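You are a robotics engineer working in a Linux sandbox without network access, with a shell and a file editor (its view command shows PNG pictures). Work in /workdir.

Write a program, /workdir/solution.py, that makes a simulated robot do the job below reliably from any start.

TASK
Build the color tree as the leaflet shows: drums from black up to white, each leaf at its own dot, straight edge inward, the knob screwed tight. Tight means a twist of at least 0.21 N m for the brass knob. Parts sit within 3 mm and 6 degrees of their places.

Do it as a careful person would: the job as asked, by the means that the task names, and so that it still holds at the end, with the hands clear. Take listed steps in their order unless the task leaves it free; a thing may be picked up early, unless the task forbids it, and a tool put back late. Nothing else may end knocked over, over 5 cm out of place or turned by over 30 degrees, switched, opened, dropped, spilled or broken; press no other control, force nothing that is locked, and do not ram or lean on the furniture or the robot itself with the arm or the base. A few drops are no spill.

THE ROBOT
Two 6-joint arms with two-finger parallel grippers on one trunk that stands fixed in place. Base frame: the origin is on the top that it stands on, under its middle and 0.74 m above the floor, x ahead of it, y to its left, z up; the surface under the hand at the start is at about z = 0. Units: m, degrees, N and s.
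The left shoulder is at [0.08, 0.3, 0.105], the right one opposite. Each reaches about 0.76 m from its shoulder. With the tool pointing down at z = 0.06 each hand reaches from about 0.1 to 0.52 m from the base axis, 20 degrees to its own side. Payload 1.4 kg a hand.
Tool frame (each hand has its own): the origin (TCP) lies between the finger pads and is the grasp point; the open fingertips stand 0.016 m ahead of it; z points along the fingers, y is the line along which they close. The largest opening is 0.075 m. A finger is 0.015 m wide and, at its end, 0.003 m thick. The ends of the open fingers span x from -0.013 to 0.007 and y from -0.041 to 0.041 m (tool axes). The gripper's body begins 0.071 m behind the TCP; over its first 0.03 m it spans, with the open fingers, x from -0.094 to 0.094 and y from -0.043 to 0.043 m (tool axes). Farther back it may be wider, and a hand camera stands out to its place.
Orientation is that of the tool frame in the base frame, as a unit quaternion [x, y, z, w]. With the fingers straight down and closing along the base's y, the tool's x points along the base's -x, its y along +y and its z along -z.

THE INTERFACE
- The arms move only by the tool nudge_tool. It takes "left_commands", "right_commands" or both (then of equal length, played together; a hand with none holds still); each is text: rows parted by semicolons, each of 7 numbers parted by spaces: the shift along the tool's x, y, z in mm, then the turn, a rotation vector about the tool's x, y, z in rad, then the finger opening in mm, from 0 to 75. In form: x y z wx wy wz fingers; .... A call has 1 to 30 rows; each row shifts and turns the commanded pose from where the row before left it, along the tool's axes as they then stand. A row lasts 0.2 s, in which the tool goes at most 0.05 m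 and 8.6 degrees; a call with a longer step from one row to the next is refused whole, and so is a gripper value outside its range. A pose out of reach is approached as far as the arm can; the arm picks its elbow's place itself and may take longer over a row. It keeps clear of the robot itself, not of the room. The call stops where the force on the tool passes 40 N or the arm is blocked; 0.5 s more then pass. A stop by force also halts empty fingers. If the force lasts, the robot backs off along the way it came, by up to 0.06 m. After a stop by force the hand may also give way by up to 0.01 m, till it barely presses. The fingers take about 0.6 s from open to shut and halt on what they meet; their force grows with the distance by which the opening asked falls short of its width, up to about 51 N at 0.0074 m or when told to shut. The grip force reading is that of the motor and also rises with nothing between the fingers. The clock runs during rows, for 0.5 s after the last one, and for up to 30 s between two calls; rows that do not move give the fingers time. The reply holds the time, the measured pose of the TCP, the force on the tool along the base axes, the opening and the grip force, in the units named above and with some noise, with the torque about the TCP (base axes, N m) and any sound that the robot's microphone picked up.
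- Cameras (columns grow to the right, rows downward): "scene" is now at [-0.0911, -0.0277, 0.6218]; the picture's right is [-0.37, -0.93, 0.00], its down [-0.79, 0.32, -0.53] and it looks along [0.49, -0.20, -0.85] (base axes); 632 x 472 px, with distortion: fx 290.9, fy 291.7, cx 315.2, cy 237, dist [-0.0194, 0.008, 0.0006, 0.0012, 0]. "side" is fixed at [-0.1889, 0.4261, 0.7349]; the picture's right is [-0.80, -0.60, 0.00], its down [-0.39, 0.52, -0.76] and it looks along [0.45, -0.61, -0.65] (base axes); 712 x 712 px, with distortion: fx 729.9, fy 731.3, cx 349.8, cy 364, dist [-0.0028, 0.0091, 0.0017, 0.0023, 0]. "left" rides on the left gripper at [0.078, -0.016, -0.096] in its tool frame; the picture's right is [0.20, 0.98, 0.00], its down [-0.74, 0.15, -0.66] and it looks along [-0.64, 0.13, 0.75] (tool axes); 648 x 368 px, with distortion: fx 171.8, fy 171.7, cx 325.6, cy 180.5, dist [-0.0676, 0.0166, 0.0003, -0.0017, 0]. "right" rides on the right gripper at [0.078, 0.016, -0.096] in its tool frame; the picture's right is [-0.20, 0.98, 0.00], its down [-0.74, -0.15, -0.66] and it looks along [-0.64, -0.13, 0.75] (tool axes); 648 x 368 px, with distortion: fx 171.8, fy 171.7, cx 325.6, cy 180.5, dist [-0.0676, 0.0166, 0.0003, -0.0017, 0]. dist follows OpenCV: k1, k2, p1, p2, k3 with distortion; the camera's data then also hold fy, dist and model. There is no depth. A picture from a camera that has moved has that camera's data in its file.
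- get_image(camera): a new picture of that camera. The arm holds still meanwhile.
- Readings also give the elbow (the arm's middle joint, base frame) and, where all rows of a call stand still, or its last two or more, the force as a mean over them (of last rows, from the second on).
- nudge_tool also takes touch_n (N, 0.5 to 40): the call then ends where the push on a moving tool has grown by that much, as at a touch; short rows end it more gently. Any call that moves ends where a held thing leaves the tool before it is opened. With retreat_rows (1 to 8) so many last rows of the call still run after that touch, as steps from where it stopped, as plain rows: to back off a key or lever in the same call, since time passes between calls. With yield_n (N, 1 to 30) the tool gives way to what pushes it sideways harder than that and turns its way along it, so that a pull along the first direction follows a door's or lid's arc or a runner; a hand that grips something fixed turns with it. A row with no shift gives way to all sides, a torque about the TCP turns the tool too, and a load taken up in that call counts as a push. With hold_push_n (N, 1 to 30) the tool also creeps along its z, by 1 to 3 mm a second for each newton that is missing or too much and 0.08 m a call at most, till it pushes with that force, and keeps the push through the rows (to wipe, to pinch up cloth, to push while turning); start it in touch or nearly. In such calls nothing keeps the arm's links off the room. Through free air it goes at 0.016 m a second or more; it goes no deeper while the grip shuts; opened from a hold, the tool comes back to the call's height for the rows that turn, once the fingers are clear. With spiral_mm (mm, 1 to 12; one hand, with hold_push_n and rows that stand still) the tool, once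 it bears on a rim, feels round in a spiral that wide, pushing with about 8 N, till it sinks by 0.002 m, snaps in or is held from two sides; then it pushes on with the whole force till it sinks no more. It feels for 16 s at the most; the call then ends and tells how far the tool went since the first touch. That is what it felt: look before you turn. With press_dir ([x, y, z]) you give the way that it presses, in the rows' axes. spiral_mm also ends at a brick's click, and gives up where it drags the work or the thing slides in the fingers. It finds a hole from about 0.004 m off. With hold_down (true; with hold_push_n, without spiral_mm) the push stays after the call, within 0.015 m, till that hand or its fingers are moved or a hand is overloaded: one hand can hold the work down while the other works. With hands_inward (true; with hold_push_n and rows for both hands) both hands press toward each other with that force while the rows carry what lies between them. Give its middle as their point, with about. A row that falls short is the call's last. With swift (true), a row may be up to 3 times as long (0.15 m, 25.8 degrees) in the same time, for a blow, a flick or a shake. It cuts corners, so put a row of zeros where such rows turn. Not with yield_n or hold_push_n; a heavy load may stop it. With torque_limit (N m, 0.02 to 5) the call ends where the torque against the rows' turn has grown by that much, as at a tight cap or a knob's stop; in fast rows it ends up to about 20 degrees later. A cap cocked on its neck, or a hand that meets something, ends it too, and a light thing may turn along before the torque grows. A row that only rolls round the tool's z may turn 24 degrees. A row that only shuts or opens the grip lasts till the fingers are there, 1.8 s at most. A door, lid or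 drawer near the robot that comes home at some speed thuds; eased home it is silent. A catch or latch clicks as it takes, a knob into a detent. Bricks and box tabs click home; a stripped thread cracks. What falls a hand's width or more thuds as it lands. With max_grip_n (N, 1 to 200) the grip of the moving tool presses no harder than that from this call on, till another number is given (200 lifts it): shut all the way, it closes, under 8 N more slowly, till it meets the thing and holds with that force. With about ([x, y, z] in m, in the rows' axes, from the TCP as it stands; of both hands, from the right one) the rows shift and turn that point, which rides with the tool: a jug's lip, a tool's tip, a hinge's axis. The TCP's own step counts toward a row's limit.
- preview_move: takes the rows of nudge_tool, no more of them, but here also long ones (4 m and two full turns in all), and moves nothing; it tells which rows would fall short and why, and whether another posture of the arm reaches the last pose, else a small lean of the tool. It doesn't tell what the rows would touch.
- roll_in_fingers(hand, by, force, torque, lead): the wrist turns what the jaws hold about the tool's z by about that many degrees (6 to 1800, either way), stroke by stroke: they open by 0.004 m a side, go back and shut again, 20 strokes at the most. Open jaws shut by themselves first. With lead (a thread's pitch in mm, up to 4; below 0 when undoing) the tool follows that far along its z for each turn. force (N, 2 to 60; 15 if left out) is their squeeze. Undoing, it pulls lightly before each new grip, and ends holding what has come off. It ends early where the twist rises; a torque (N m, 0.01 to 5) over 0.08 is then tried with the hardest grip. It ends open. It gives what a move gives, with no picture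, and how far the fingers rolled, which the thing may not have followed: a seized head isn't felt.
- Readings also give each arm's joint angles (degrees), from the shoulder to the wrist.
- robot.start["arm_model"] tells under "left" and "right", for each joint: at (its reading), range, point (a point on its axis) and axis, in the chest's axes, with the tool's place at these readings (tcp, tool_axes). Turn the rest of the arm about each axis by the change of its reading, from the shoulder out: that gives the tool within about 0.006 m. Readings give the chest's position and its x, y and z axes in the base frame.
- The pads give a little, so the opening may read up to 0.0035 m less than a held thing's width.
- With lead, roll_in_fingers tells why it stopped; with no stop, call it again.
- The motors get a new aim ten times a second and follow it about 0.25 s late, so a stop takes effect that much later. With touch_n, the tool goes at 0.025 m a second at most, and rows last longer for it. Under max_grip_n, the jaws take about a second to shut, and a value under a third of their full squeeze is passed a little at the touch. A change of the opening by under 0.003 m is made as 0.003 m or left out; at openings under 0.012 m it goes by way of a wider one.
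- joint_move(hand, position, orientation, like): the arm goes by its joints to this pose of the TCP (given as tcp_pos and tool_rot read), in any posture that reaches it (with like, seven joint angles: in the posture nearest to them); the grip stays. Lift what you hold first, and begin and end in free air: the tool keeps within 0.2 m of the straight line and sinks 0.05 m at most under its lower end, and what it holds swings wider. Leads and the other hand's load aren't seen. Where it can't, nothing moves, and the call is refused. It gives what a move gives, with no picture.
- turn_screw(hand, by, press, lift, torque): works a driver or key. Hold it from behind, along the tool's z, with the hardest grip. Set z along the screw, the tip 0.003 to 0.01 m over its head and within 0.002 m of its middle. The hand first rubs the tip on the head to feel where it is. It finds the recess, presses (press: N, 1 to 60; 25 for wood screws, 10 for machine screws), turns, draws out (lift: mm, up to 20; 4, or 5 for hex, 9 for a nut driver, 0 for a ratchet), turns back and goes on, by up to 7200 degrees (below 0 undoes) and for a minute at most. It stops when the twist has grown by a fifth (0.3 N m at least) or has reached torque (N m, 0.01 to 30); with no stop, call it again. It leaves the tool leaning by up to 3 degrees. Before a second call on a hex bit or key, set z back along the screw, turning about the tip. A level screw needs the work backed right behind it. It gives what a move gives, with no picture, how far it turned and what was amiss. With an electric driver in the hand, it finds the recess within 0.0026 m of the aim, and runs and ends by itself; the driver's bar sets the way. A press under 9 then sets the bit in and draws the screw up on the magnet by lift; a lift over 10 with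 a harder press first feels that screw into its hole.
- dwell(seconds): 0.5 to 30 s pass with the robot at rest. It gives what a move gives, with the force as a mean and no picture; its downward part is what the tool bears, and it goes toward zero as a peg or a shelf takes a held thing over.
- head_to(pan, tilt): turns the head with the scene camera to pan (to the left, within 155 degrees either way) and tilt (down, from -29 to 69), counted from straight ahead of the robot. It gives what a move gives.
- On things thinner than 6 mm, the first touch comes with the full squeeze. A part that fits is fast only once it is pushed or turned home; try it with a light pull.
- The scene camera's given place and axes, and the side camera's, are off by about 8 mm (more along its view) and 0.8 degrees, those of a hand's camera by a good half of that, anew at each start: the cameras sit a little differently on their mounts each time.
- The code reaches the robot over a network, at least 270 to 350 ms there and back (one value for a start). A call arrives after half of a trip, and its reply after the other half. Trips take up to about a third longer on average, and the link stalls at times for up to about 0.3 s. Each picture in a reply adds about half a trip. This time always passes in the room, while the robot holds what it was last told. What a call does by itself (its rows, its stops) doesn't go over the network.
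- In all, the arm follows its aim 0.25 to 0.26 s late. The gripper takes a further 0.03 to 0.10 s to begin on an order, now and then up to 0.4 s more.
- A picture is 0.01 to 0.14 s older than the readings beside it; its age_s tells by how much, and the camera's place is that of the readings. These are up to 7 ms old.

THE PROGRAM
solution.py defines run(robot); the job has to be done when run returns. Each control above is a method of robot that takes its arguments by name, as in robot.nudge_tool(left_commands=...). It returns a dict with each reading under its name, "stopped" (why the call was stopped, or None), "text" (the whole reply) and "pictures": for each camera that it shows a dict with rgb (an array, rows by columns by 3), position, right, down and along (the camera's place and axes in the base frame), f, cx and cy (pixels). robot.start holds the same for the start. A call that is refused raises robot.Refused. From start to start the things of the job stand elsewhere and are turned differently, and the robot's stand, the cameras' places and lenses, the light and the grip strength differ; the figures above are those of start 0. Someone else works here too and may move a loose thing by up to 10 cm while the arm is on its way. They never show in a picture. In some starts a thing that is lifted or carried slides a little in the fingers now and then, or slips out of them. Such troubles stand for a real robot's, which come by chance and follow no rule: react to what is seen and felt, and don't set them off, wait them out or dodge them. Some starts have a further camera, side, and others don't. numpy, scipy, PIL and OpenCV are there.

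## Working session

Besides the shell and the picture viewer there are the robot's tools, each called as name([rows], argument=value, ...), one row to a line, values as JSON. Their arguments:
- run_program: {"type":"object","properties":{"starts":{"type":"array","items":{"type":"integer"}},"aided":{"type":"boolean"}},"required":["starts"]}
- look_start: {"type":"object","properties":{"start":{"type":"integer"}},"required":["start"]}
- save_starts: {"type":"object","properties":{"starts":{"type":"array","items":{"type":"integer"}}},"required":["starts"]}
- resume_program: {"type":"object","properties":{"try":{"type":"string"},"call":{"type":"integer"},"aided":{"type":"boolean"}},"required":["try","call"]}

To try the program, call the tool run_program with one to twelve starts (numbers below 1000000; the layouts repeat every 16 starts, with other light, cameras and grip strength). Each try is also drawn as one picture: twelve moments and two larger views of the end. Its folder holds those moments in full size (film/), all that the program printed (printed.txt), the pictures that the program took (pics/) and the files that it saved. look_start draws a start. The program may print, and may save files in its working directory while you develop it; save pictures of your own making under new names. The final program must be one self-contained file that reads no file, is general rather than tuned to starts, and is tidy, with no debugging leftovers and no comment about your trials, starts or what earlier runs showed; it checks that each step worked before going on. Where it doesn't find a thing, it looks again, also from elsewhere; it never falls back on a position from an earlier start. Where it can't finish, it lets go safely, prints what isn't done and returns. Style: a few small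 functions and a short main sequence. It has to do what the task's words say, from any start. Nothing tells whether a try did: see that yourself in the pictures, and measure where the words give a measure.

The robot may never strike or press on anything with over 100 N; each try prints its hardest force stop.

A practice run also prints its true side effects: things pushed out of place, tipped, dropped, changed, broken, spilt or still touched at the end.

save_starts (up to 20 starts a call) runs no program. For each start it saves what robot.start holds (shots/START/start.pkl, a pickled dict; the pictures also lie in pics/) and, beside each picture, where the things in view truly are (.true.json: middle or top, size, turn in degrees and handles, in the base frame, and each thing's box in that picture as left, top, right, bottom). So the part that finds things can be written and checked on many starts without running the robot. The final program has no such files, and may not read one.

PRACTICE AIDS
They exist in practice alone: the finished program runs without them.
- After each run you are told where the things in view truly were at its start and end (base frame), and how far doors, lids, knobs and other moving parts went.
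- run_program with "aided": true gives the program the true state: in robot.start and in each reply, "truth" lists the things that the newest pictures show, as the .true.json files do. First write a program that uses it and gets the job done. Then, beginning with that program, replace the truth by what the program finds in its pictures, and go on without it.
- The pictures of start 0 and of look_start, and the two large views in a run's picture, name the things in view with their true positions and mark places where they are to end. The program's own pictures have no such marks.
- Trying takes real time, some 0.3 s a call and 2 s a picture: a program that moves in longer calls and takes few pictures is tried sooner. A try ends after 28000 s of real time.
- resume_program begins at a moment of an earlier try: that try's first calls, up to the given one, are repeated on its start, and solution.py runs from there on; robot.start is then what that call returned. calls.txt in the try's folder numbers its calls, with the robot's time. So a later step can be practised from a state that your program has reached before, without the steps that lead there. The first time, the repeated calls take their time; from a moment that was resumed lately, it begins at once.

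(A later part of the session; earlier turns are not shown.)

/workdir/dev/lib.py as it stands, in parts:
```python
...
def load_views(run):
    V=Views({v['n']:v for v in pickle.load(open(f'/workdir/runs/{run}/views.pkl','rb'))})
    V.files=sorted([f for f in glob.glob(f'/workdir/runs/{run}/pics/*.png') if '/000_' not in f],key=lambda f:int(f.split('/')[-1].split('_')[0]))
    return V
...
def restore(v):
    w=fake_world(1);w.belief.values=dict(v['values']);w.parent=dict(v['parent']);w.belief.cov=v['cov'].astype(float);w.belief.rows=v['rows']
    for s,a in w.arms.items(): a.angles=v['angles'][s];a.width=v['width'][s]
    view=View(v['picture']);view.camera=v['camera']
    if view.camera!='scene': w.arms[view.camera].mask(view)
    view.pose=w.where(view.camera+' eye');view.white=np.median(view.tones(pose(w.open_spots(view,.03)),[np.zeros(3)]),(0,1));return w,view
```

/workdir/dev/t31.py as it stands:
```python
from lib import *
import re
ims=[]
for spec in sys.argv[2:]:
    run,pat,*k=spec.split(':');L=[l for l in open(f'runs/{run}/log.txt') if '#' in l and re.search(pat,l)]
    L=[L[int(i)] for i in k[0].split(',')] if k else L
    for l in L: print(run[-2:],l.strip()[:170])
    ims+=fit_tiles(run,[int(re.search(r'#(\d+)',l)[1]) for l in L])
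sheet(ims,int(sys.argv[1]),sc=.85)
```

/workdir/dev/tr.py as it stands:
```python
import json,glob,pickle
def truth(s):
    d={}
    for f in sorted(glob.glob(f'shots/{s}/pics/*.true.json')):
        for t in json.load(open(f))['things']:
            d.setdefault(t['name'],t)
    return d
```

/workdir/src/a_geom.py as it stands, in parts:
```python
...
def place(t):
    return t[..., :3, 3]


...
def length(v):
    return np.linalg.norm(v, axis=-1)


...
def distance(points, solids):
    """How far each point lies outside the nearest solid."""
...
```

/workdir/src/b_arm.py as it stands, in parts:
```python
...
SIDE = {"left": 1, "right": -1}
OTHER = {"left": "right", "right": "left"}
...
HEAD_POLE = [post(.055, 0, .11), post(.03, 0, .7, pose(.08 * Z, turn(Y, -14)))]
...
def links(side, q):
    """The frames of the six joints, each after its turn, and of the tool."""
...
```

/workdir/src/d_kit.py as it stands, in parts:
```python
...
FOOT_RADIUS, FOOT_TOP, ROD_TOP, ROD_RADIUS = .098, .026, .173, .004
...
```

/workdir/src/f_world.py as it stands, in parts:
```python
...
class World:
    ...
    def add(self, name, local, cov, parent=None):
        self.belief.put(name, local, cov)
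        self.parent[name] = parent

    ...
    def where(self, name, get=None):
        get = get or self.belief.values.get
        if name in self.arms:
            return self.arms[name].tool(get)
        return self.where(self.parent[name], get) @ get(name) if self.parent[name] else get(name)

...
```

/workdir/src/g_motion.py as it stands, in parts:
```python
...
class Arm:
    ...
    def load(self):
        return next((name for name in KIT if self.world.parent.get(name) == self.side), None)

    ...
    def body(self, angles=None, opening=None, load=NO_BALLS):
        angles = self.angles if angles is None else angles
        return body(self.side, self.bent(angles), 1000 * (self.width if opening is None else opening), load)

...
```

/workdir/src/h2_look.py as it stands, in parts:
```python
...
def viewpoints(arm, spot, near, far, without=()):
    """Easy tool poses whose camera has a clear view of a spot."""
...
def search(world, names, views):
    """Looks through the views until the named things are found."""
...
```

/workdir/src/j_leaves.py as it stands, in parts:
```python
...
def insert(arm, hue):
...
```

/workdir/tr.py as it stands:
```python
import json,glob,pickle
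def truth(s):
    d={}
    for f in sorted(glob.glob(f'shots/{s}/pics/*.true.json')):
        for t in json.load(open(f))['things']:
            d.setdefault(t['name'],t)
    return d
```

```bash
cd /workdir && cat > dev/t32.py <<'E'
from lib import *
import re,collections
for f in sorted(glob.glob(f'runs/{sys.argv[1]}*/replies.pkl')):
    last={};seen=set()
    for r in pickle.load(open(f,'rb')):
        for l in r['text'].split('\n'):
            if re.match(r'(left|right)[ _](tcp|tool_rot|contact|moment|grip|joint|elbow)|time_s|chest|head pan|heard|stopped|$',l): continue
            key=re.sub(r'[\d.]+','',l)[:90]+str((place(r['read'])*30).round())
            if key in seen: continue
            seen.add(key);q=[re.search(s+r'_joint angles: (.*)',r['text'])[1] for s in SIDE]
            print(f.split('/')[1][4:],r['n'],l.replace('hand out of reach, approached as far as the arm can','OOR')[:130],(place(r['read'])*1000).round())
E
python3 dev/t32.py 019; grep -h "  ?" runs/018*/log.txt | head -3
```

```text
start1 43 left_mean force: [-0.36, 0.5, -0.1] [ 236. -144.   19.]
start1 43 right_mean force: [0.49, 0.46, -0.27] [ 236. -144.   19.]
start1 53 left_mean force: [0.13, -0.34, 0.83] [362.  30.  98.]
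start1 53 right_mean force: [0.22, 0.33, -0.12] [362.  30.  98.]
start1 64 left_mean force: [0.22, -0.14, -0.22] [226. 184.  20.]
start1 64 right_mean force: [0.22, 0.73, 0.14] [226. 184.  20.]
start1 74 left_mean force: [0.22, -0.11, -0.28] [359.  14. 100.]
start1 74 right_mean force: [0.36, 0.55, 0.67] [359.  14. 100.]
start1 85 left_mean force: [0.31, -1.57, 0.29] [ 154. -204.   26.]
start1 85 right_mean force: [0.43, 0.34, 0.8] [ 154. -204.   26.]
start1 95 right_mean force: [0.2, 0.0, 0.32] [360.  31. 107.]
start1 106 left_mean force: [0.14, -0.57, 0.24] [189. 112.  24.]
start1 106 right_mean force: [-0.06, 0.15, -0.13] [189. 112.  24.]
start1 116 left_mean force: [0.24, -0.28, 0.05] [360.  13. 139.]
start1 116 right_mean force: [0.45, 0.46, -0.29] [360.  13. 139.]
start1 126 left_mean force: [-0.22, -0.03, -0.04] [361. 320. 122.]
start1 126 right_mean force: [0.43, 0.31, 0.67] [361. 320. 122.]
start1 140 left_mean force: [0.51, 0.05, -0.27] [ 259. -130.  118.]
start1 140 right_mean force: [0.06, -0.52, 0.18] [ 259. -130.  118.]
start1 141 left_mean force: [-0.24, 0.61, -0.5] [272. -78. 162.]
start1 141 right_mean force: [0.18, -0.1, -0.07] [272. -78. 162.]
start1 157 left_mean force: [0.1, -0.1, 0.38] [300. -23.  82.]
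start1 157 right_mean force: [0.08, -0.28, -0.38] [300. -23.  82.]
start1 164 left_mean force: [-0.46, 0.54, -0.14] [360.  30. 165.]
start1 164 right_mean force: [0.28, 0.35, -0.35] [360.  30. 165.]
start1 171 left_mean force: [-1.06, 0.59, -0.5] [346.  48. 169.]
start1 171 right_mean force: [-0.17, 0.22, -0.31] [346.  48. 169.]
start1 180 left_mean force: [-0.39, 1.27, -0.15] [ 458. -131.  121.]
start1 180 right_mean force: [0.3, 0.73, 0.26] [ 458. -131.  121.]
start1 194 left_mean force: [0.76, -0.38, -0.07] [ 320. -183.  144.]
start1 194 right_mean force: [0.32, 0.14, 0.0] [ 320. -183.  144.]
start1 195 left_mean force: [-1.16, 0.65, -0.74] [ 337. -143.  197.]
start1 195 right_mean force: [0.23, 0.27, 0.08] [ 337. -143.  197.]
start1 211 left_mean force: [0.07, -0.23, -0.01] [283.  -9.  80.]
start1 211 right_mean force: [0.15, 0.36, -0.12] [283.  -9.  80.]
start1 220 left_mean force: [0.02, -0.06, 0.27] [ 444. -287.  126.]
start1 220 right_mean force: [-0.73, -0.31, 0.2] [ 444. -287.  126.]
start1 233 left_mean force: [-0.23, -0.4, 0.3] [219.  85. 141.]
start1 233 right_mean force: [0.67, 0.15, -0.28] [219.  85. 141.]
start1 234 left_mean force: [0.24, -0.14, -0.13] [219.  30. 184.]
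start1 234 right_mean force: [0.07, -0.09, -0.29] [219.  30. 184.]
start1 250 left_mean force: [-0.1, -0.47, -0.14] [272.  58.  78.]
start1 250 right_mean force: [0.35, 0.27, -0.23] [272.  58.  78.]
start1 259 left_mean force: [-0.29, 0.19, 0.12] [364. 231. 122.]
start1 259 right_mean force: [0.18, 0.12, -0.21] [364. 231. 122.]
start1 273 left_mean force: [0.05, 0.59, -0.67] [204.  62. 126.]
start1 273 right_mean force: [0.1, -0.55, 0.15] [204.  62. 126.]
start1 274 left_mean force: [0.2, 0.39, 0.02] [198. 118. 160.]
start1 274 right_mean force: [-0.06, -0.6, -0.09] [198. 118. 160.]
start1 290 left_mean force: [0.01, 0.12, -0.6] [332. -38.  84.]
start1 290 right_mean force: [-0.54, 0.03, -0.01] [332. -38.  84.]
start1 297 left_mean force: [-0.34, -0.48, 0.47] [338.  47. 164.]
start1 297 right_mean force: [-0.07, -0.43, -0.32] [338.  47. 164.]
start1 302 left_mean force: [-0.32, 0.64, 0.05] [350.  47. 172.]
start1 302 right_mean force: [-0.12, -0.23, -0.38] [350.  47. 172.]
start1 308 left_mean force: [0.41, -0.31, -0.04] [343.  46. 167.]
start1 312 right_mean force: [0.14, -0.28, -0.2] [343.  45. 170.]
start1 321 left_mean force: [-0.37, -0.29, 0.0] [366. 187. 123.]
start1 321 right_mean force: [0.0, -0.13, -0.07] [366. 187. 123.]
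start1 334 left_mean force: [0.81, -0.43, -0.13] [272. -72. 155.]
start1 334 right_mean force: [-0.48, -0.16, -0.04] [272. -72. 155.]
start1 335 left_mean force: [-0.63, 0.5, -0.81] [276. -12. 193.]
start1 335 right_mean force: [0.07, 0.2, 0.12] [276. -12. 193.]
start1 351 left_mean force: [0.34, -0.23, 0.4] [332. -50.  94.]
start1 351 right_mean force: [0.75, 0.1, -0.03] [332. -50.  94.]
start10 47 left_mean force: [0.6, -0.23, -0.42] [ 186. -465.   22.]
start10 47 right_mean force: [0.32, 0.21, 0.61] [ 186. -465.   22.]
start10 56 right OOR: row 10 (row 10: the arm would meet the robot's body; short by 0.007 m and 0.0 degrees) [ 237. -195.  118.]
start10 57 left_mean force: [0.32, -0.36, -0.08] [ 236. -195.  118.]
start10 57 right_mean force: [0.79, -0.04, 0.74] [ 236. -195.  118.]
start10 67 left_mean force: [0.4, -0.16, 0.13] [183.  65.  30.]
start10 67 right_mean force: [-0.05, -0.13, -0.01] [183.  65.  30.]
start10 77 left_mean force: [-0.12, -0.16, -0.06] [179.  75.  27.]
start10 77 right_mean force: [0.11, 0.33, -0.53] [179.  75.  27.]
start10 87 left_mean force: [0.37, -1.38, 0.09] [ 233. -184.  100.]
start10 87 right_mean force: [0.22, 0.06, -0.53] [ 233. -184.  100.]
start10 97 left_mean force: [0.27, -0.09, 0.3] [ 252. -524.   25.]
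start10 97 right_mean force: [-0.31, 0.45, -0.07] [ 252. -524.   25.]
start10 107 right_mean force: [0.31, 0.41, 0.89] [ 236. -195.  114.]
start10 117 left_mean force: [0.13, -0.19, 0.3] [110. -19.  25.]
start10 117 right_mean force: [-0.02, -0.22, -0.01] [110. -19.  25.]
start10 128 left_mean force: [0.09, 0.11, 0.09] [ 237. -195.  143.]
start10 128 right_mean force: [0.38, 0.59, 0.84] [ 237. -195.  143.]
start10 134 left_mean force: [0.15, 0.03, 0.23] [ 238. -191.  169.]
start10 134 right_mean force: [0.11, -0.45, -0.35] [ 238. -191.  169.]
start10 140 left_mean force: [0.03, -0.11, 0.21] [ 236. -200.  169.]
start10 140 right_mean force: [0.25, -0.16, 0.12] [ 236. -200.  169.]
start10 149 left_mean force: [0.03, -0.32, 0.16] [ 379. -485.  127.]
start10 149 right_mean force: [0.64, -0.51, 0.87] [ 379. -485.  127.]
start10 163 left_mean force: [-0.46, 0.61, 0.11] [202.   2. 134.]
start10 163 right_mean force: [0.2, -0.52, -0.48] [202.   2. 134.]
start10 164 left_mean force: [-0.31, 0.19, 0.13] [194. -45. 165.]
start10 164 right_mean force: [-0.1, -0.19, -0.62] [194. -45. 165.]
start10 180 left_mean force: [0.14, 0.01, -0.31] [ 204. -127.   98.]
start10 180 right_mean force: [0.03, -0.41, -0.16] [ 204. -127.   98.]
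start10 190 left_mean force: [-0.12, 0.38, -0.02] [ 379. -349.  127.]
start10 190 right_mean force: [-0.22, 0.06, -0.11] [ 379. -349.  127.]
start10 193 left_mean force: [0.03, 0.37, 0.03] [226. 365. 375.]
start10 193 right_mean force: [0.66, -0.06, 0.3] [226. 365. 375.]
start10 204 left_mean force: [-0.86, 0.36, -0.14] [206.  12. 127.]
start10 205 left_mean force: [-0.29, -0.1, 0.05] [205. -30. 166.]
start10 222 left_mean force: [-0.2, 0.11, 0.23] [ 162. -169.   97.]
start10 222 right_mean force: [0.15, 0.19, -0.33] [ 162. -169.   97.]
start10 230 right_mean force: [-0.04, 0.29, -0.08] [ 233. -196.  169.]
start10 236 left_mean force: [0.52, -0.27, -0.41] [ 236. -199.  169.]
start10 236 right_mean force: [0.07, 0.01, 0.1] [ 236. -199.  169.]
start10 244 left_mean force: [-0.25, 0.42, -0.44] [285. 144. 160.]
start10 244 right_mean force: [0.07, 0.52, -0.82] [285. 144. 160.]
start10 256 left_mean force: [0.17, -0.16, -0.21] [304. 141. 133.]
start10 256 right_mean force: [0.09, 0.43, -0.46] [304. 141. 133.]
start10 270 left_mean force: [0.33, 0.13, -0.82] [ 381. -125.  122.]
start10 270 right_mean force: [-0.48, 0.09, 0.12] [ 381. -125.  122.]
start10 271 left_mean force: [0.77, -0.02, -0.02] [408. -49. 144.]
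start10 271 right_mean force: [-0.15, -0.11, 0.1] [408. -49. 144.]
start10 285 left_mean force: [-0.68, -0.28, -0.24] [221.  28. 306.]
start10 285 right_mean force: [-0.04, 0.3, -0.24] [221.  28. 306.]
start10 286 left_mean force: [-0.4, -0.07, -0.08] [225. -26. 282.]
start10 286 right_mean force: [0.19, -0.18, -0.16] [225. -26. 282.]
start10 302 left_mean force: [-0.33, -0.46, -0.1] [ 161. -168.   95.]
start10 313 left_mean force: [0.19, 0.12, -0.02] [280.   7. 129.]
start10 313 right_mean force: [-0.22, 0.31, 0.12] [280.   7. 129.]
start10 327 left_mean force: [-1.03, 0.16, -0.38] [368. -61. 152.]
start10 327 right_mean force: [0.25, 0.01, 0.12] [368. -61. 152.]
start10 328 left_mean force: [-0.74, 0.29, 0.0] [ 358. -108.  185.]
start10 328 right_mean force: [0.49, 0.09, -0.12] [ 358. -108.  185.]
start10 344 left_mean force: [0.21, -0.19, -0.15] [ 197. -114.  107.]
start10 344 right_mean force: [0.25, 0.29, 0.36] [ 197. -114.  107.]
start10 351 right_mean force: [-0.07, -0.35, -0.1] [ 232. -193.  169.]
start10 362 right_mean force: [-0.16, -0.09, 0.02] [ 234. -197.  170.]
start10 366 left_mean force: [0.09, 0.03, -0.36] [ 234. -196.  170.]
start10 375 left_mean force: [0.25, -0.01, -0.53] [292.  53. 129.]
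start10 375 right_mean force: [0.35, 0.59, 0.05] [292.  53. 129.]
start10 389 left_mean force: [0.14, 0.0, -0.29] [300. -36. 177.]
start10 389 right_mean force: [-0.27, 0.16, -0.19] [300. -36. 177.]
start10 390 left_mean force: [0.1, 0.16, 0.2] [304. -78. 208.]
start10 390 right_mean force: [-0.27, -0.24, -0.38] [304. -78. 208.]
start10 406 left_mean force: [0.18, -0.41, -0.09] [ 255. -124.   98.]
start10 406 right_mean force: [0.22, 0.08, -0.35] [ 255. -124.   98.]
start10 413 left_mean force: [-0.23, 0.32, 0.83] [230. 364. 383.]
start10 413 right_mean force: [-0.22, 0.06, 0.07] [230. 364. 383.]
start10 420 left_mean force: [0.05, -0.1, 0.38] [ 379. -395.  127.]
start10 420 right_mean force: [-0.14, 0.23, -0.04] [ 379. -395.  127.]
start10 433 left_mean force: [-0.56, 0.73, -0.12] [330.   5. 158.]
start10 433 right_mean force: [-0.13, -0.3, 0.07] [330.   5. 158.]
start10 434 left_mean force: [-0.45, 0.3, -0.01] [339. -42. 190.]
start10 434 right_mean force: [0.53, 0.15, 0.32] [339. -42. 190.]
start10 450 left_mean force: [0.1, -0.06, 0.47] [ 195. -126.   98.]
start10 450 right_mean force: [0.21, 0.24, 0.06] [ 195. -126.   98.]
start10 459 left_mean force: [0.25, 0.37, -0.07] [294.  95. 132.]
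start10 459 right_mean force: [-0.1, -0.38, 0.35] [294.  95. 132.]
start10 473 left_mean force: [-0.04, 0.04, -0.42] [370.   7. 140.]
start10 473 right_mean force: [-0.31, -0.51, 0.07] [370.   7. 140.]
start10 474 left_mean force: [-0.05, -0.12, -0.44] [379.  91. 146.]
start10 474 right_mean force: [-0.17, -0.25, 0.05] [379.  91. 146.]
start10 488 left_mean force: [-0.25, -0.06, -0.21] [125.  32. 316.]
start10 488 right_mean force: [-0.05, -0.1, -0.39] [125.  32. 316.]
start10 489 left_mean force: [-0.13, 0.08, 0.1] [125. -21. 290.]
start10 489 right_mean force: [0.09, -0.07, 0.3] [125. -21. 290.]
start10 506 left_mean force: [-0.15, -0.12, 0.26] [ 156. -171.   95.]
start10 506 right_mean force: [-0.17, 0.22, -0.45] [ 156. -171.   95.]
start10 510 right_mean force: [0.14, 0.05, -0.16] [231. 364. 379.]
start10 514 right_mean force: [-0.15, 0.01, 0.13] [ 233. -198.  171.]
start10 528 left_mean force: [0.17, -0.15, 0.38] [ 379. -440.  127.]
start10 528 right_mean force: [-0.26, -0.2, -0.02] [ 379. -440.  127.]
start10 541 left_mean force: [-0.08, 0.05, 0.09] [371. -45. 140.]
start10 541 right_mean force: [-0.37, 0.09, -0.33] [371. -45. 140.]
start10 542 left_mean force: [-0.21, 0.2, -0.05] [366. -85. 180.]
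start10 542 right_mean force: [-0.21, 0.22, -0.16] [366. -85. 180.]
start10 559 right_mean force: [-0.18, 0.26, 0.42] [ 160. -173.   97.]
start10 569 right OOR: row 3 (row 3: the arm would meet the robot's body; short by 0.007 m and 2.0 degrees) [110. 158.  31.]
start10 572 left_mean force: [-0.04, -0.06, -0.41] [110. 159.  31.]
start10 572 right_mean force: [-0.01, 0.08, 0.76] [110. 159.  31.]
start10 581 left_mean force: [0.01, -0.28, -0.44] [109. 161.  33.]
start10 581 right_mean force: [0.26, -0.2, 0.59] [109. 161.  33.]
start10 590 right_mean force: [-0.28, -0.73, 0.35] [109. 159.  31.]
start10 599 right_mean force: [0.05, 0.25, 0.5] [109. 162.  35.]
start10 608 left_mean force: [0.26, 0.02, -0.24] [108. 161.  34.]
start14 54 left_mean force: [-0.21, -0.08, 0.25] [246. -35.  24.]
start14 54 right_mean force: [0.0, -0.27, 0.19] [246. -35.  24.]
start14 64 left_mean force: [0.48, -0.42, 0.51] [299. 157.  99.]
start14 64 right_mean force: [-0.15, -0.41, -0.01] [299. 157.  99.]
start14 74 left_mean force: [-0.1, -0.1, 0.19] [162. 356.  24.]
start14 74 right_mean force: [0.03, -0.35, 0.04] [162. 356.  24.]
start14 80 left_mean force: [0.1, 0.02, -0.49] [202. 301.  26.]
start14 80 right_mean force: [-0.07, -0.12, 0.06] [202. 301.  26.]
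start14 101 left_mean force: [0.03, 0.24, -0.09] [300. 150. 101.]
start14 101 right_mean force: [1.12, 1.44, 0.3] [300. 150. 101.]
start14 113 left_mean force: [-0.21, 0.08, 0.08] [ 193. -182.   30.]
start14 113 right_mean force: [0.07, 0.22, 0.44] [ 193. -182.   30.]
start14 123 right_mean force: [0.17, -0.05, 0.31] [302. 156. 114.]
start14 132 left_mean force: [0.19, -0.12, -0.11] [236. 375.  24.]
start14 132 right_mean force: [0.14, 0.19, 0.14] [236. 375.  24.]
start14 142 left_mean force: [0.86, -0.54, 0.64] [302. 156. 144.]
start14 142 right_mean force: [0.1, 0.03, 0.02] [302. 156. 144.]
start14 151 left_mean force: [-0.41, 0.29, -0.33] [361. -42. 132.]
start14 151 right_mean force: [0.08, 0.09, 0.0] [361. -42. 132.]
start14 164 left_mean force: [-0.14, 0.5, -0.22] [268. -82. 118.]
start14 164 right_mean force: [-0.4, -0.63, -0.13] [268. -82. 118.]
start14 165 left_mean force: [-0.17, 0.33, -0.22] [277. -50. 169.]
start14 165 right_mean force: [-0.4, -0.2, -0.02] [277. -50. 169.]
start14 181 left_mean force: [-0.23, 0.16, 0.3] [249. 102.  92.]
start14 181 right_mean force: [-0.05, 0.51, -0.11] [249. 102.  92.]
start14 191 left_mean force: [-0.19, 0.03, 0.51] [ 329. -177.  128.]
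start14 191 right_mean force: [-0.26, -0.3, -0.08] [ 329. -177.  128.]
start14 204 left_mean force: [-0.06, 0.23, 0.05] [377.  58. 123.]
start14 204 right_mean force: [0.52, 0.03, -0.27] [377.  58. 123.]
start14 205 left_mean force: [0.24, -0.26, -0.06] [372.  25. 174.]
start14 205 right_mean force: [-0.26, -0.25, -0.46] [372.  25. 174.]
start14 222 left_mean force: [-0.33, 0.01, -0.15] [227. 154.  90.]
start14 222 right_mean force: [0.15, 0.01, 0.5] [227. 154.  90.]
start14 228 left_mean force: [0.04, -0.12, 0.32] [306. 156. 172.]
start14 228 right_mean force: [-0.05, 0.21, 0.3] [306. 156. 172.]
start14 236 left_mean force: [0.01, -0.19, 0.15] [283. 160. 173.]
start14 236 right_mean force: [0.13, 0.08, -0.08] [283. 160. 173.]
start14 246 left_mean force: [0.6, 0.21, 0.4] [377. 451. 127.]
start14 246 right_mean force: [-0.05, 0.09, -0.08] [377. 451. 127.]
start14 260 left_mean force: [-0.14, -0.26, -0.42] [258. -40. 131.]
start14 260 right_mean force: [-0.22, 0.19, 0.08] [258. -40. 131.]
start14 261 left_mean force: [0.13, -0.52, 0.06] [251.  -2. 176.]
start14 261 right_mean force: [-0.16, -0.06, 0.04] [251.  -2. 176.]
start14 277 left_mean force: [0.38, -0.33, -0.29] [242.  97.  91.]
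start14 277 right_mean force: [-0.33, -0.27, -0.47] [242.  97.  91.]
< truncated lines 223-501 >
...ean force: [-0.04, -0.58, -0.53] [  15. -154.   42.]
start3 67 left_mean force: [-0.12, 1.18, -0.19] [  10. -158.   42.]
start3 76 right_mean force: [0.2, -0.15, -0.2] [   9. -159.   43.]
start3 94 left_mean force: [0.23, -0.07, 0.36] [  13. -159.   46.]
start4 43 left OOR: row 4 (row 4: the arm would meet the other arm; short by 0.004 m and 1.0 degrees) [ 147. -268.   53.]
start4 48 left_mean force: [0.04, 0.39, 0.5] [ 147. -268.   53.]
start4 48 right_mean force: [0.33, 0.33, -0.31] [ 147. -268.   53.]
start4 57 left_mean force: [-0.66, 2.05, -0.09] [ 142. -271.   50.]
start6 56 left_mean force: [0.41, -0.81, -0.12] [ 167. -130.   27.]
start6 56 right_mean force: [-0.07, -0.65, -0.32] [ 167. -130.   27.]
start6 66 left_mean force: [0.57, -0.79, 0.57] [411.  -8. 104.]
start6 66 right_mean force: [-0.08, -0.12, -0.31] [411.  -8. 104.]
start6 75 left_mean force: [-0.35, 0.13, 0.0] [254. 152.  23.]
start6 75 right_mean force: [-0.06, -0.69, -0.3] [254. 152.  23.]
start6 95 left_mean force: [-0.05, -0.11, 0.2] [ 190. -253.   28.]
start6 95 right_mean force: [0.14, -0.26, -0.27] [ 190. -253.   28.]
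start6 105 right_mean force: [0.04, -0.22, -0.07] [413.  -8. 109.]
start6 116 left_mean force: [0.1, -0.11, 0.28] [174. 111.  28.]
start6 116 right_mean force: [-0.32, -0.9, 0.08] [174. 111.  28.]
start6 126 left_mean force: [-0.09, -0.05, 0.41] [416.  -7. 140.]
start6 126 right_mean force: [1.29, 1.27, 0.8] [416.  -7. 140.]
start6 137 left_mean force: [0.18, 0.08, 0.17] [411. 358. 158.]
start6 137 right_mean force: [-0.3, -0.16, 0.87] [411. 358. 158.]
start6 149 left_mean force: [-0.33, -0.17, 0.1] [429. 353. 130.]
start6 149 right_mean force: [0.08, 0.46, 0.74] [429. 353. 130.]
start6 163 left_mean force: [0.18, 0.11, -0.2] [292.  72. 124.]
start6 163 right_mean force: [-0.33, -0.14, -0.11] [292.  72. 124.]
start6 164 left_mean force: [0.34, 0.0, 0.34] [279.  96. 172.]
start6 164 right_mean force: [-0.16, -0.12, 0.1] [279.  96. 172.]
start6 180 left_mean force: [-0.06, 0.42, -0.54] [362. -59.  88.]
start6 180 right_mean force: [0.09, -0.06, -0.21] [362. -59.  88.]
start6 186 left_mean force: [0.16, 0.43, -0.46] [418.  -9. 171.]
start6 186 right_mean force: [0.72, 0.73, -0.24] [418.  -9. 171.]
start6 195 left_mean force: [0.03, -0.1, -0.38] [394.  -5. 174.]
start6 195 right_mean force: [0.07, 0.35, 0.02] [394.  -5. 174.]
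start6 204 left_mean force: [-0.11, 0.08, -0.13] [ 288. -215.  128.]
start6 204 right_mean force: [0.13, 0.0, 0.12] [ 288. -215.  128.]
start6 217 left_mean force: [-0.32, -0.22, 0.11] [297.  65. 155.]
start6 217 right_mean force: [0.45, 0.2, -0.38] [297.  65. 155.]
start6 218 left_mean force: [0.34, 0.12, -0.11] [307.  25. 190.]
start6 218 right_mean force: [-0.07, -0.19, -0.17] [307.  25. 190.]
start6 235 left_mean force: [-0.08, -0.7, 0.04] [319. -31.  91.]
start6 235 right_mean force: [0.12, -0.48, 0.35] [319. -31.  91.]
start6 245 left_mean force: [0.11, -0.06, -0.2] [ 304. -350.  127.]
start6 245 right_mean force: [-0.35, -0.11, 0.17] [ 304. -350.  127.]
start6 259 left_mean force: [-0.2, 0.1, 0.21] [241.  51. 119.]
start6 259 right_mean force: [0.69, 0.37, 0.08] [241.  51. 119.]
start6 260 left_mean force: [-0.12, 0.17, 0.12] [234.  17. 161.]
start6 260 right_mean force: [0.31, -0.04, -0.32] [234.  17. 161.]
start6 276 left_mean force: [-0.63, 0.8, -0.24] [331.  31.  96.]
start6 276 right_mean force: [0.24, 0.19, -0.37] [331.  31.  96.]
start6 285 left_mean force: [-0.35, -0.11, -0.19] [404. 263. 130.]
start6 285 right_mean force: [0.24, 0.19, -0.08] [404. 263. 130.]
start6 299 left_mean force: [-0.13, 0.23, -0.16] [ 257. -115.  117.]
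start6 299 right_mean force: [0.08, -0.45, 0.01] [ 257. -115.  117.]
start6 300 left_mean force: [-0.22, 0.34, -0.55] [257. -82. 162.]
start6 300 right_mean force: [-0.33, -0.31, -0.11] [257. -82. 162.]
start6 316 left_mean force: [0.22, 0.12, 0.18] [362. -69.  89.]
start6 316 right_mean force: [-0.42, 0.12, -0.66] [362. -69.  89.]
start6 322 left_mean force: [0.06, -0.22, 0.17] [392.  -4. 172.]
start6 327 right_mean force: [-0.94, -0.6, -0.59] [410. -13. 171.]
start6 337 left_mean force: [-0.12, -0.03, -0.05] [393. 217. 128.]
start6 337 right_mean force: [0.29, 0.6, 0.56] [393. 217. 128.]
start6 350 left_mean force: [-0.3, 0.17, -0.02] [325.  63. 161.]
start6 350 right_mean force: [-0.42, -0.91, -0.06] [325.  63. 161.]
start6 351 left_mean force: [-0.07, 0.06, -0.27] [324. 117. 178.]
start6 351 right_mean force: [-0.47, -0.7, 0.03] [324. 117. 178.]
start6 367 left_mean force: [0.42, -0.05, 0.14] [315.  -3.  98.]
start6 367 right_mean force: [0.04, -0.1, -0.15] [315.  -3.  98.]
start6 376 left_mean force: [-0.12, 0.06, -0.05] [ 298. -298.  127.]
start6 376 right_mean force: [0.06, -0.25, 0.2] [ 298. -298.  127.]
start6 389 left_mean force: [0.14, -0.03, 0.3] [269.  90. 150.]
start6 389 right_mean force: [0.23, 0.16, -0.41] [269.  90. 150.]
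start6 390 left_mean force: [-0.01, 0.32, -0.1] [273.  55. 196.]
start6 390 right_mean force: [-0.66, -0.44, -0.79] [273.  55. 196.]
start6 406 left_mean force: [-0.04, 0.01, -0.23] [352.  45.  90.]
start6 406 right_mean force: [0.05, 0.05, 0.08] [352.  45.  90.]
start6 413 left_mean force: [0.0, 0.43, -0.37] [398. -11. 172.]
start6 420 left_mean force: [-0.06, 0.43, -0.11] [405. -12. 173.]
start6 432 left_mean force: [0.14, 0.34, 0.0] [ 292. -260.  127.]
start6 432 right_mean force: [-0.38, -0.13, -0.23] [ 292. -260.  127.]
start6 445 left_mean force: [0.31, -0.15, 0.37] [316.  64. 135.]
start6 445 right_mean force: [0.12, -0.03, -0.3] [316.  64. 135.]
start6 446 left_mean force: [0.07, 0.01, -0.02] [320.  31. 179.]
start6 446 right_mean force: [-0.93, -0.58, -0.87] [320.  31. 179.]
start6 462 left_mean force: [-0.18, 0.2, 0.35] [356.  52.  94.]
start6 462 right_mean force: [0.12, 0.19, 0.33] [356.  52.  94.]
start6 471 left_mean force: [-0.51, 0.18, 0.03] [417. 307. 129.]
start6 471 right_mean force: [0.07, 0.3, 0.41] [417. 307. 129.]
start6 485 left_mean force: [0.0, 0.79, -0.05] [254. -62. 110.]
start6 485 right_mean force: [-0.43, -0.9, -0.06] [254. -62. 110.]
start6 486 left_mean force: [0.68, 0.62, 0.66] [247. -33. 159.]
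start6 486 right_mean force: [-0.7, -0.86, 0.06] [247. -33. 159.]
start6 503 left_mean force: [0.23, 0.05, -0.29] [319.   5.  89.]
start6 503 right_mean force: [-0.28, -0.23, 0.1] [319.   5.  89.]
start6 513 left_mean force: [-0.15, 0.0, 0.13] [289. 382.  20.]
start6 513 right_mean force: [0.16, 0.17, 0.08] [289. 382.  20.]
start6 523 right_mean force: [0.34, 0.31, -0.05] [396. -11. 168.]
start7 53 left_mean force: [0.23, -0.24, -0.45] [ 341. -457.   20.]
start7 53 right_mean force: [-0.32, 0.35, 0.15] [ 341. -457.   20.]
start7 63 left_mean force: [0.36, -0.02, -0.28] [ 289. -164.   94.]
start7 63 right_mean force: [0.29, 0.18, 0.62] [ 289. -164.   94.]
start7 73 left_mean force: [0.25, -0.07, 0.06] [247.  62.  32.]
start7 73 right_mean force: [0.43, 0.49, -0.46] [247.  62.  32.]
start7 83 left_mean force: [-0.17, 0.1, 1.41] [ 287. -168.  130.]
start7 83 right_mean force: [0.24, -0.07, -0.43] [ 287. -168.  130.]
start7 93 left_mean force: [0.13, 0.36, 0.0] [ 282. -308.   24.]
start7 93 right_mean force: [-0.05, 0.1, 0.06] [ 282. -308.   24.]
start7 103 left_mean force: [-0.26, -0.1, -0.28] [ 289. -165.  111.]
start7 112 left_mean force: [-0.35, 0.01, -0.11] [184. -18.  21.]
start7 112 right_mean force: [-0.45, -0.06, 0.11] [184. -18.  21.]
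start7 122 left_mean force: [-0.02, 0.13, -0.25] [ 291. -165.  140.]
start7 122 right_mean force: [0.35, 0.4, 0.28] [ 291. -165.  140.]
start7 128 left_mean force: [0.06, 0.21, -0.04] [ 296. -163.  170.]
start7 128 right_mean force: [-0.04, 0.17, 0.07] [ 296. -163.  170.]
start7 135 left_mean force: [-0.29, 0.25, 0.14] [ 285. -160.  167.]
start7 144 left_mean force: [-0.31, 0.09, -0.14] [395. 140. 121.]
start7 144 right_mean force: [-0.18, -0.52, -0.21] [395. 140. 121.]
start7 157 left_mean force: [0.05, 0.17, 0.01] [319.  69. 169.]
start7 157 right_mean force: [-0.23, 0.03, -0.36] [319.  69. 169.]
start7 158 left_mean force: [-0.3, -0.08, -0.16] [329.  27. 202.]
start7 158 right_mean force: [-0.03, 0.24, -0.12] [329.  27. 202.]
start7 174 left_mean force: [-0.13, 0.17, 0.1] [256. -96. 103.]
start7 174 right_mean force: [0.23, 0.52, 0.36] [256. -96. 103.]
start7 184 left_mean force: [0.12, -0.21, 0.46] [ 432. -484.  126.]
start7 184 right_mean force: [0.02, -0.1, -0.27] [ 432. -484.  126.]
start7 187 left_mean force: [0.36, 0.2, 0.51] [232. 365. 380.]
start7 187 right_mean force: [0.94, -0.79, 0.16] [232. 365. 380.]
start7 199 left_mean force: [-0.29, 0.46, -0.02] [324. 100. 128.]
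start7 199 right_mean force: [-1.03, -0.63, -0.36] [324. 100. 128.]
start7 200 left_mean force: [-0.44, 0.11, 0.26] [335.  61. 165.]
start7 200 right_mean force: [-1.05, -0.86, -0.88] [335.  61. 165.]
start7 217 left_mean force: [-0.05, -0.22, -0.08] [ 210. -136.  104.]
start7 217 right_mean force: [0.22, 0.32, -0.12] [ 210. -136.  104.]
start7 224 right_mean force: [-0.1, -0.02, 0.5] [ 288. -161.  169.]
start7 229 right_mean force: [-0.4, 0.07, -0.53] [ 285. -164.  168.]
start7 232 right_mean force: [-0.91, -0.72, -1.06] [228. 364. 379.]
start7 239 left_mean force: [-0.07, 0.05, 0.36] [ 400. -352.  125.]
start7 239 right_mean force: [-0.05, 0.47, -0.29] [ 400. -352.  125.]
start7 254 left_mean force: [0.53, 0.32, 0.33] [326. 103. 131.]
start7 271 left_mean force: [-0.16, -0.16, 0.19] [ 242. -104.  106.]
start7 271 right_mean force: [0.12, 0.28, 0.49] [ 242. -104.  106.]
start7 281 left_mean force: [0.37, -0.26, -0.44] [419.  53. 124.]
start7 281 right_mean force: [-0.37, -0.48, -0.21] [419.  53. 124.]
start7 284 left_mean force: [0.16, -0.04, -0.51] [233. 366. 377.]
start7 284 right_mean force: [1.01, 0.99, 0.3] [233. 366. 377.]
start7 295 left_mean force: [0.27, -0.15, 0.29] [311. 143. 138.]
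start7 295 right_mean force: [0.53, 0.4, -0.11] [311. 143. 138.]
start7 296 left_mean force: [0.26, 0.21, -0.09] [327.  98. 172.]
start7 296 right_mean force: [-0.22, -0.51, -0.82] [327.  98. 172.]
start7 313 left_mean force: [-0.28, 0.04, -0.32] [ 204. -154.  104.]
start7 313 right_mean force: [0.2, 0.08, 0.47] [ 204. -154.  104.]
start7 320 left_mean force: [0.25, -0.29, 0.37] [ 288. -164.  170.]
start7 326 left_mean force: [0.13, -0.05, 0.26] [ 282. -159.  167.]
start7 326 right_mean force: [-0.13, -0.07, -0.15] [ 282. -159.  167.]
start7 332 right_mean force: [0.05, 0.18, 0.14] [ 285. -161.  169.]
start7 336 right_mean force: [-0.26, 0.12, -0.41] [ 283. -162.  169.]
start7 345 left_mean force: [0.01, 0.34, 0.07] [429.   8. 126.]
start7 345 right_mean force: [-0.69, -0.7, -0.15] [429.   8. 126.]
start7 358 left_mean force: [-0.28, 0.11, -0.01] [324.  52. 171.]
start7 358 right_mean force: [0.49, 0.58, -0.05] [324.  52. 171.]
start7 359 left_mean force: [0.05, -0.12, 0.01] [332.  -2. 194.]
start7 359 right_mean force: [0.1, 0.01, -0.41] [332.  -2. 194.]
start7 375 left_mean force: [0.19, 1.08, -0.57] [ 190. -152.  113.]
start7 386 left_mean force: [0.12, -0.38, 0.16] [409.  97. 123.]
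start7 386 right_mean force: [0.31, 0.75, 0.11] [409.  97. 123.]
start7 399 left_mean force: [-0.05, 0.08, 0.17] [319.  75. 130.]
start7 399 right_mean force: [-0.54, -0.43, -0.84] [319.  75. 130.]
start7 400 left_mean force: [-0.11, -0.06, -0.06] [325.  50. 174.]
start7 416 left_mean force: [0.1, 0.31, -0.31] [296. -95.  98.]
start7 416 right_mean force: [-0.28, -0.38, 0.68] [296. -95.  98.]
start7 426 left_mean force: [0.16, 0.41, -0.71] [ 422. -439.  126.]
start7 426 right_mean force: [-0.51, 0.09, -0.04] [ 422. -439.  126.]
start7 440 left_mean force: [-0.49, -0.03, 0.07] [381.  56. 149.]
start7 440 right_mean force: [0.34, 0.35, -0.11] [381.  56. 149.]
start7 441 left_mean force: [-0.21, 0.03, -0.01] [384.  12. 179.]
start7 441 right_mean force: [-0.11, -0.49, -0.42] [384.  12. 179.]
start7 464 left_mean force: [0.21, 0.02, 0.21] [ 282. -162.  169.]
start7 469 left_mean force: [0.07, -0.32, -0.2] [ 287. -165.  170.]
start7 469 right_mean force: [-0.34, -0.13, -0.18] [ 287. -165.  170.]
start7 476 right_mean force: [-0.06, 0.39, -0.11] [227. 365. 375.]
start7 480 left_mean force: [0.11, -0.17, 0.14] [227. 365. 375.]
start7 480 right_mean force: [0.15, -0.04, -0.18] [227. 365. 375.]
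start7 484 left_mean force: [-0.12, 0.18, 0.63] [227. 365. 375.]
start7 488 right_mean force: [-0.13, 0.07, 0.04] [227. 365. 375.]
start7 492 left_mean force: [-0.04, -0.02, 0.2] [227. 365. 376.]
start8 43 left_mean force: [-0.16, 0.74, -0.09] [ 219. -289.   29.]
start8 43 right_mean force: [0.18, -0.18, 0.0] [ 219. -289.   29.]
start8 53 left_mean force: [-0.24, 0.09, 0.5] [245. -87. 111.]
start8 53 right_mean force: [0.1, 0.15, 0.05] [245. -87. 111.]
start8 62 left_mean force: [-0.09, -0.22, 0.0] [129. 130.  25.]
start8 62 right_mean force: [0.12, -0.08, -0.03] [129. 130.  25.]
start8 72 left_mean force: [0.26, -0.61, 0.75] [246. -88. 108.]
start8 72 right_mean force: [0.12, -0.07, 0.21] [246. -88. 108.]
start8 82 left_mean force: [0.38, -0.32, 0.61] [ 193. -413.   25.]
start8 82 right_mean force: [-0.2, -0.2, -0.03] [ 193. -413.   25.]
start8 92 left_mean force: [0.16, -0.29, 0.29] [253. -98. 115.]
start8 92 right_mean force: [0.67, 0.75, 0.53] [253. -98. 115.]
start8 101 left_mean force: [0.14, -0.16, 0.31] [178.  55.  28.]
start8 101 right_mean force: [0.19, -0.17, -0.16] [178.  55.  28.]
start8 111 left_mean force: [-0.16, 0.34, 0.09] [255. -96. 143.]
start8 111 right_mean force: [0.59, 0.79, 0.52] [255. -96. 143.]
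start8 120 left_mean force: [-0.03, 0.21, 0.33] [ 377. -417.  128.]
start8 120 right_mean force: [-0.3, 0.04, -0.08] [ 377. -417.  128.]
start8 134 left_mean force: [-0.7, -0.13, -0.04] [360. 103. 136.]
start8 134 right_mean force: [0.15, -0.22, -0.65] [360. 103. 136.]
start8 135 left_mean force: [-0.03, 0.11, 0.04] [366.  54. 180.]
start8 135 right_mean force: [0.34, 0.27, 0.05] [366.  54. 180.]
start8 151 left_mean force: [-0.55, 0.85, 0.43] [240. -15.  96.]
start8 151 right_mean force: [0.3, 0.3, 0.6] [240. -15.  96.]
start8 158 left_mean force: [-0.03, -0.22, -0.98] [255. -98. 171.]
start8 158 right_mean force: [0.16, -0.43, -0.08] [255. -98. 171.]
start8 167 left_mean force: [0.26, -0.39, -0.28] [232. 364. 381.]
start8 167 right_mean force: [-0.66, -1.02, -0.89] [232. 364. 381.]
start8 174 left_mean force: [0.09, -0.06, -0.51] [ 421. -288.  129.]
start8 174 right_mean force: [-0.11, -0.02, -0.05] [ 421. -288.  129.]
start8 177 left_mean force: [-0.04, -0.23, -0.41] [232. 364. 381.]
start8 177 right_mean force: [0.95, -0.49, 0.54] [232. 364. 381.]
start8 188 left_mean force: [-0.33, 0.44, -0.26] [368.  31. 126.]
start8 188 right_mean force: [0.34, 0.07, -0.14] [368.  31. 126.]
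start8 189 left_mean force: [-0.55, 0.3, 0.06] [379. -19. 168.]
start8 189 right_mean force: [0.03, 0.15, 0.03] [379. -19. 168.]
start8 210 right_mean force: [0.44, 0.14, 0.02] [ 261. -109.  171.]
start8 215 left_mean force: [0.16, -0.17, -1.1] [ 256. -105.  172.]
start8 215 right_mean force: [-0.21, -0.17, -0.32] [ 256. -105.  172.]
```

```bash
cd /workdir
cat > dev/t32.py <<'E'
from lib import *
import re
for f in sorted(glob.glob(f'runs/{sys.argv[1]}*/replies.pkl')):
    seen=set()
    for r in pickle.load(open(f,'rb')):
        for l in r['text'].split('\n'):
            if 'out of reach' not in l: continue
            key=str((place(r['read'])*15).round())
            if key in seen: continue
            seen.add(key);q={s:np.delete(eval(re.search(s+r'_joint angles: (.*)',r['text'])[1]),2) for s in SIDE};s=r['side']
            wd=float(re.search(s+r'_gripper_width: (.*)',r['text'])[1])
            c,rad=body(s,q[s],wd*1000);c2,r2=body(OTHER[s],q[OTHER[s]],40)
            pole=distance(c,HEAD_POLE)-rad;oth=(length(c[:,None]-c2)-rad[:,None]-r2);own=(length(c[13:,None]-c[:5])-rad[13:,None]-rad[:5])
            print(f.split('/')[1][4:],r['n'],l.split('(')[1][:70].replace('the arm would meet',''),(place(r['read'])*1000).round(),'pole',pole.argmin(),round(pole.min()*1000),'other',*np.unravel_index(oth.argmin(),oth.shape),round(oth.min()*1000),'own',*np.unravel_index(own.argmin(),own.shape),round(own.min()*1000))
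E
python3 dev/t32.py 019 | head -20; grep -B6 -m1 "Traceback\|~~~~" runs/019_start5/log.txt | cut -c1-150|head -8; grep "fit.* foot" runs/019_start5/log.txt | cut -c1-150 | head -14
```

```text
start10 56 row 10:  the robot's body; short by 0.007 m and 0.0  [ 237. -195.  118.] pole 1 186 other 34 1 431 own 8 1 14
start10 569 row 3:  the robot's body; short by 0.007 m and 2.0 d [110. 158.  31.] pole 21 33 other 18 1 35 own 8 4 214
start10 596 row 3:  the robot's body; short by 0.007 m and 2.0 d [109. 162.  36.] pole 21 35 other 18 1 35 own 8 4 214
start3 46 row 2:  the robot's body; short by 0.005 m and 0.0 d [  16. -155.   42.] pole 35 39 other 34 1 42 own 0 4 227
start4 43 row 4:  the other arm; short by 0.004 m and 1.0 degr [ 147. -268.   53.] pole 6 71 other 37 1 8 own 0 4 277
[86s c26]   fit 12 l foot 0.00/0
[86s c26] expect foot 0.000
[86s c26] TROUBLE the foot is not where it was
[86s c27]   find foot -0.43 next -9.00 [ 520.4 -497.2    0. ] -78.000
[86s c28]   find foot 0.35 next -9.00 [ 419.5 -214.     0. ] 4.000
[86s c28]   fit #18 14 s foot 0.47/176  inn [ 0.3 -0.6 -0.  -0.  -0.1  1.8]  vs truth [ 7.9 -1.6 -0.5] [-0.  -0.1  0.2] tilt 0
[86s c28]          ~~~~~~~~~~~^^^^^^^^^^^^^^^^^^^^^^^^^^^^^^^^^^^^^^^^^^^^^^^^^^^^^^^^^^^^^^^^^^^^^^^^^^^^^^^^^^^^^^^^^
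[12s c5]   fit #0 1 s foot 0.48/176  inn [ 1.  -2.1 -1.5 -0.5  0.  -1.8]  vs truth [ 1.9 -5.5 -2. ] [-0.5  0.   0.5] tilt 0
[32s c8]   fit #10 2 l foot 0.46/176  inn [  3.3  10.6 -15.9   2.6   1.5  -2.3]  vs truth [  2.1   9.2 -16.4] [ 2.6  1.5 -1.7] tilt 0
[38s c10]   fit #12 3 l foot 0.00/83 BAD inn [ 0.1 -0.1  0.2 -0.  -0.  -0. ]  vs truth [ 7.2 -2.2 -0.3] [-0.  -0.   0.2] tilt 0
[47s c14]   fit #13 6 s foot 0.48/176  inn [-0.1 -1.1 -0.1 -0.1 -0.1 -2.2]  vs truth [ 7.1 -2.2 -0.6] [-0.1 -0.1  0.3] tilt 0
[59s c17]   fit #14 7 l foot 0.02/166 BAD inn [ 1.5  1.3  1.4  0.1 -0.2  0.2]  vs truth [ 7.9 -0.3  0.9] [ 0.1 -0.2  0.4] tilt 0
[69s c21]   fit #15 10 s foot 0.48/176  inn [-0.5 -0.7 -0.1 -0.1 -0.1 -2.2]  vs truth [ 6.7 -1.9 -0.6] [-0.1 -0.1  0.3] tilt 0
[80s c24]   fit #16 11 l foot 0.48/176  inn [-0.   1.7  0.7  0.3 -0.1 -0.9]  vs truth [ 6.1 -0.1  0.2] [ 0.3 -0.1 -0.6] tilt 0
[86s c26]   fit 12 l foot 0.00/0
[86s c28]   fit #18 14 s foot 0.47/176  inn [ 0.3 -0.6 -0.  -0.  -0.1  1.8]  vs truth [ 7.9 -1.6 -0.5] [-0.  -0.1  0.2] tilt 0
```

```bash
cd /workdir && grep " at \|TROU" runs/019_start5/log.txt | sed 's/  */ /g;s/\[ /[/g' | cut -c1-100 | tail -n +5 | head -20; python3 - <<'E'
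import sys;sys.path.insert(0,'dev')
from lib import *
V=load_views('019_start5')
for n in (2,3,7,11,12): print(n,V[n]['angles']['left'].round())
w,view=restore(V[11]);a=w.arms['left'];a.aim=a.read=links('left',a.angles)[-1]
print(len(viewpoints(a,place(w.where("foot")) + Z * FOOT_TOP, .2, .3, ["foot"])))
E
python3 dev/t31.py 5 "019_start3:foot.*BAD:0" "019_start7:foot.*BAD:0" "019_start10:foot.*BAD:0" "019_start5:foot.*BAD:0,1"
```

```text
[30s c6] left at [297. -125. 139.] err [-0.6 -1.1 -4.9] 0.6 F [0.5 -1.3 -0.1] M [0.01, -0.01, 0.02] 
[32s c7] left at [296. -125. 139.] err [-0.4 0.6 -2.9] 0.3 F [-0.8 0.6 -1. ] M [-0.03, -0.03, -0.02]
[38s c9] left at [328. -139. 135.] err [1.3 -0.3 5.5] 0.7 F [0.8 -1.9 1.1] M [0.03, 0.01, -0.01] w 0
[38s c10] TROUBLE the foot is not where it was
[47s c13] left at [228. 360. 382.] err [-1.3 -1.3 0.1] 0.8 F [0.6 1. -0.5] M [-0.01, 0.03, -0.01] w 
[57s c15] left at [271. -201. 109.] err [0.9 1.1 0.1] 0.4 F [0.1 0.6 -0.4] M [0.01, 0.03, -0.03] w 0
[59s c16] left at [270. -202. 105.] err [-0.1 0.6 -3.8] 0.4 F [0.2 -0.6 -1. ] M [0.0, -0.03, -0.04] 
[59s c17] TROUBLE the foot is not where it was
[69s c20] left at [228. 362. 382.] err [-1.8 -0.2 0.6] 0.3 F [-0.5 1.4 0.6] M [0.01, -0.03, 0.0] w 0
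[78s c22] left at [326. -112. 133.] err [0.6 1. 2.4] 0.3 F [-0.1 1.9 -0.6] M [-0.01, 0.0, 0.02] w 0.
[80s c23] left at [327. -112. 129.] err [0.3 0.2 -3.5] 0.3 F [0.2 -2.6 1.3] M [0.0, 0.02, -0.02] w 0
[86s c25] left at [375. -106. 186.] err [-0.6 0.9 6.2] 0.5 F [-0.2 0.4 -0.5] M [-0.01, -0.01, 0.0] w
[86s c26] TROUBLE the foot is not where it was
2 [59. 18. 88. 31. 83. -8.]
3 [ 66.  53.  -0.  83. 128.  62.]
7 [ 76.  58.  -0.  75. 134.  60.]
11 [ 64.  46.  40.  80. 124.  63.]
12 [ 48.  49.  -1.  79.  71. -29.]
133
t3 [88s c27]   fit #27 11 r foot 0.25/176 BAD inn [ 0.9  0.2 -0.8  0.1  0.4 -0.1]  vs truth [ 2.3  6.7 -1.3] [-0.2  0.5  1.3] tilt 0
t7 [88s c24]   fit #24 9 r foot 0.23/176 BAD inn [ 1.6  0.1 -1.3  0.2 -0.2  0.1]  vs truth [ 2.8  5.2 -1.8] [ 0.3 -0.4  1.9] tilt 0
10 [88s c24]   fit #24 9 r foot 0.21/176 BAD inn [-0.5  0.7  1.3 -0.   0.3 -0. ]  vs truth [1.9 3.4 0.7] [-0.3  0.2  0.5] tilt 0
t5 [38s c10]   fit #12 3 l foot 0.00/83 BAD inn [ 0.1 -0.1  0.2 -0.  -0.  -0. ]  vs truth [ 7.2 -2.2 -0.3] [-0.  -0.   0.2] tilt 0
t5 [59s c17]   fit #14 7 l foot 0.02/166 BAD inn [ 1.5  1.3  1.4  0.1 -0.2  0.2]  vs truth [ 7.9 -0.3  0.9] [ 0.1 -0.2  0.4] tilt 0
```

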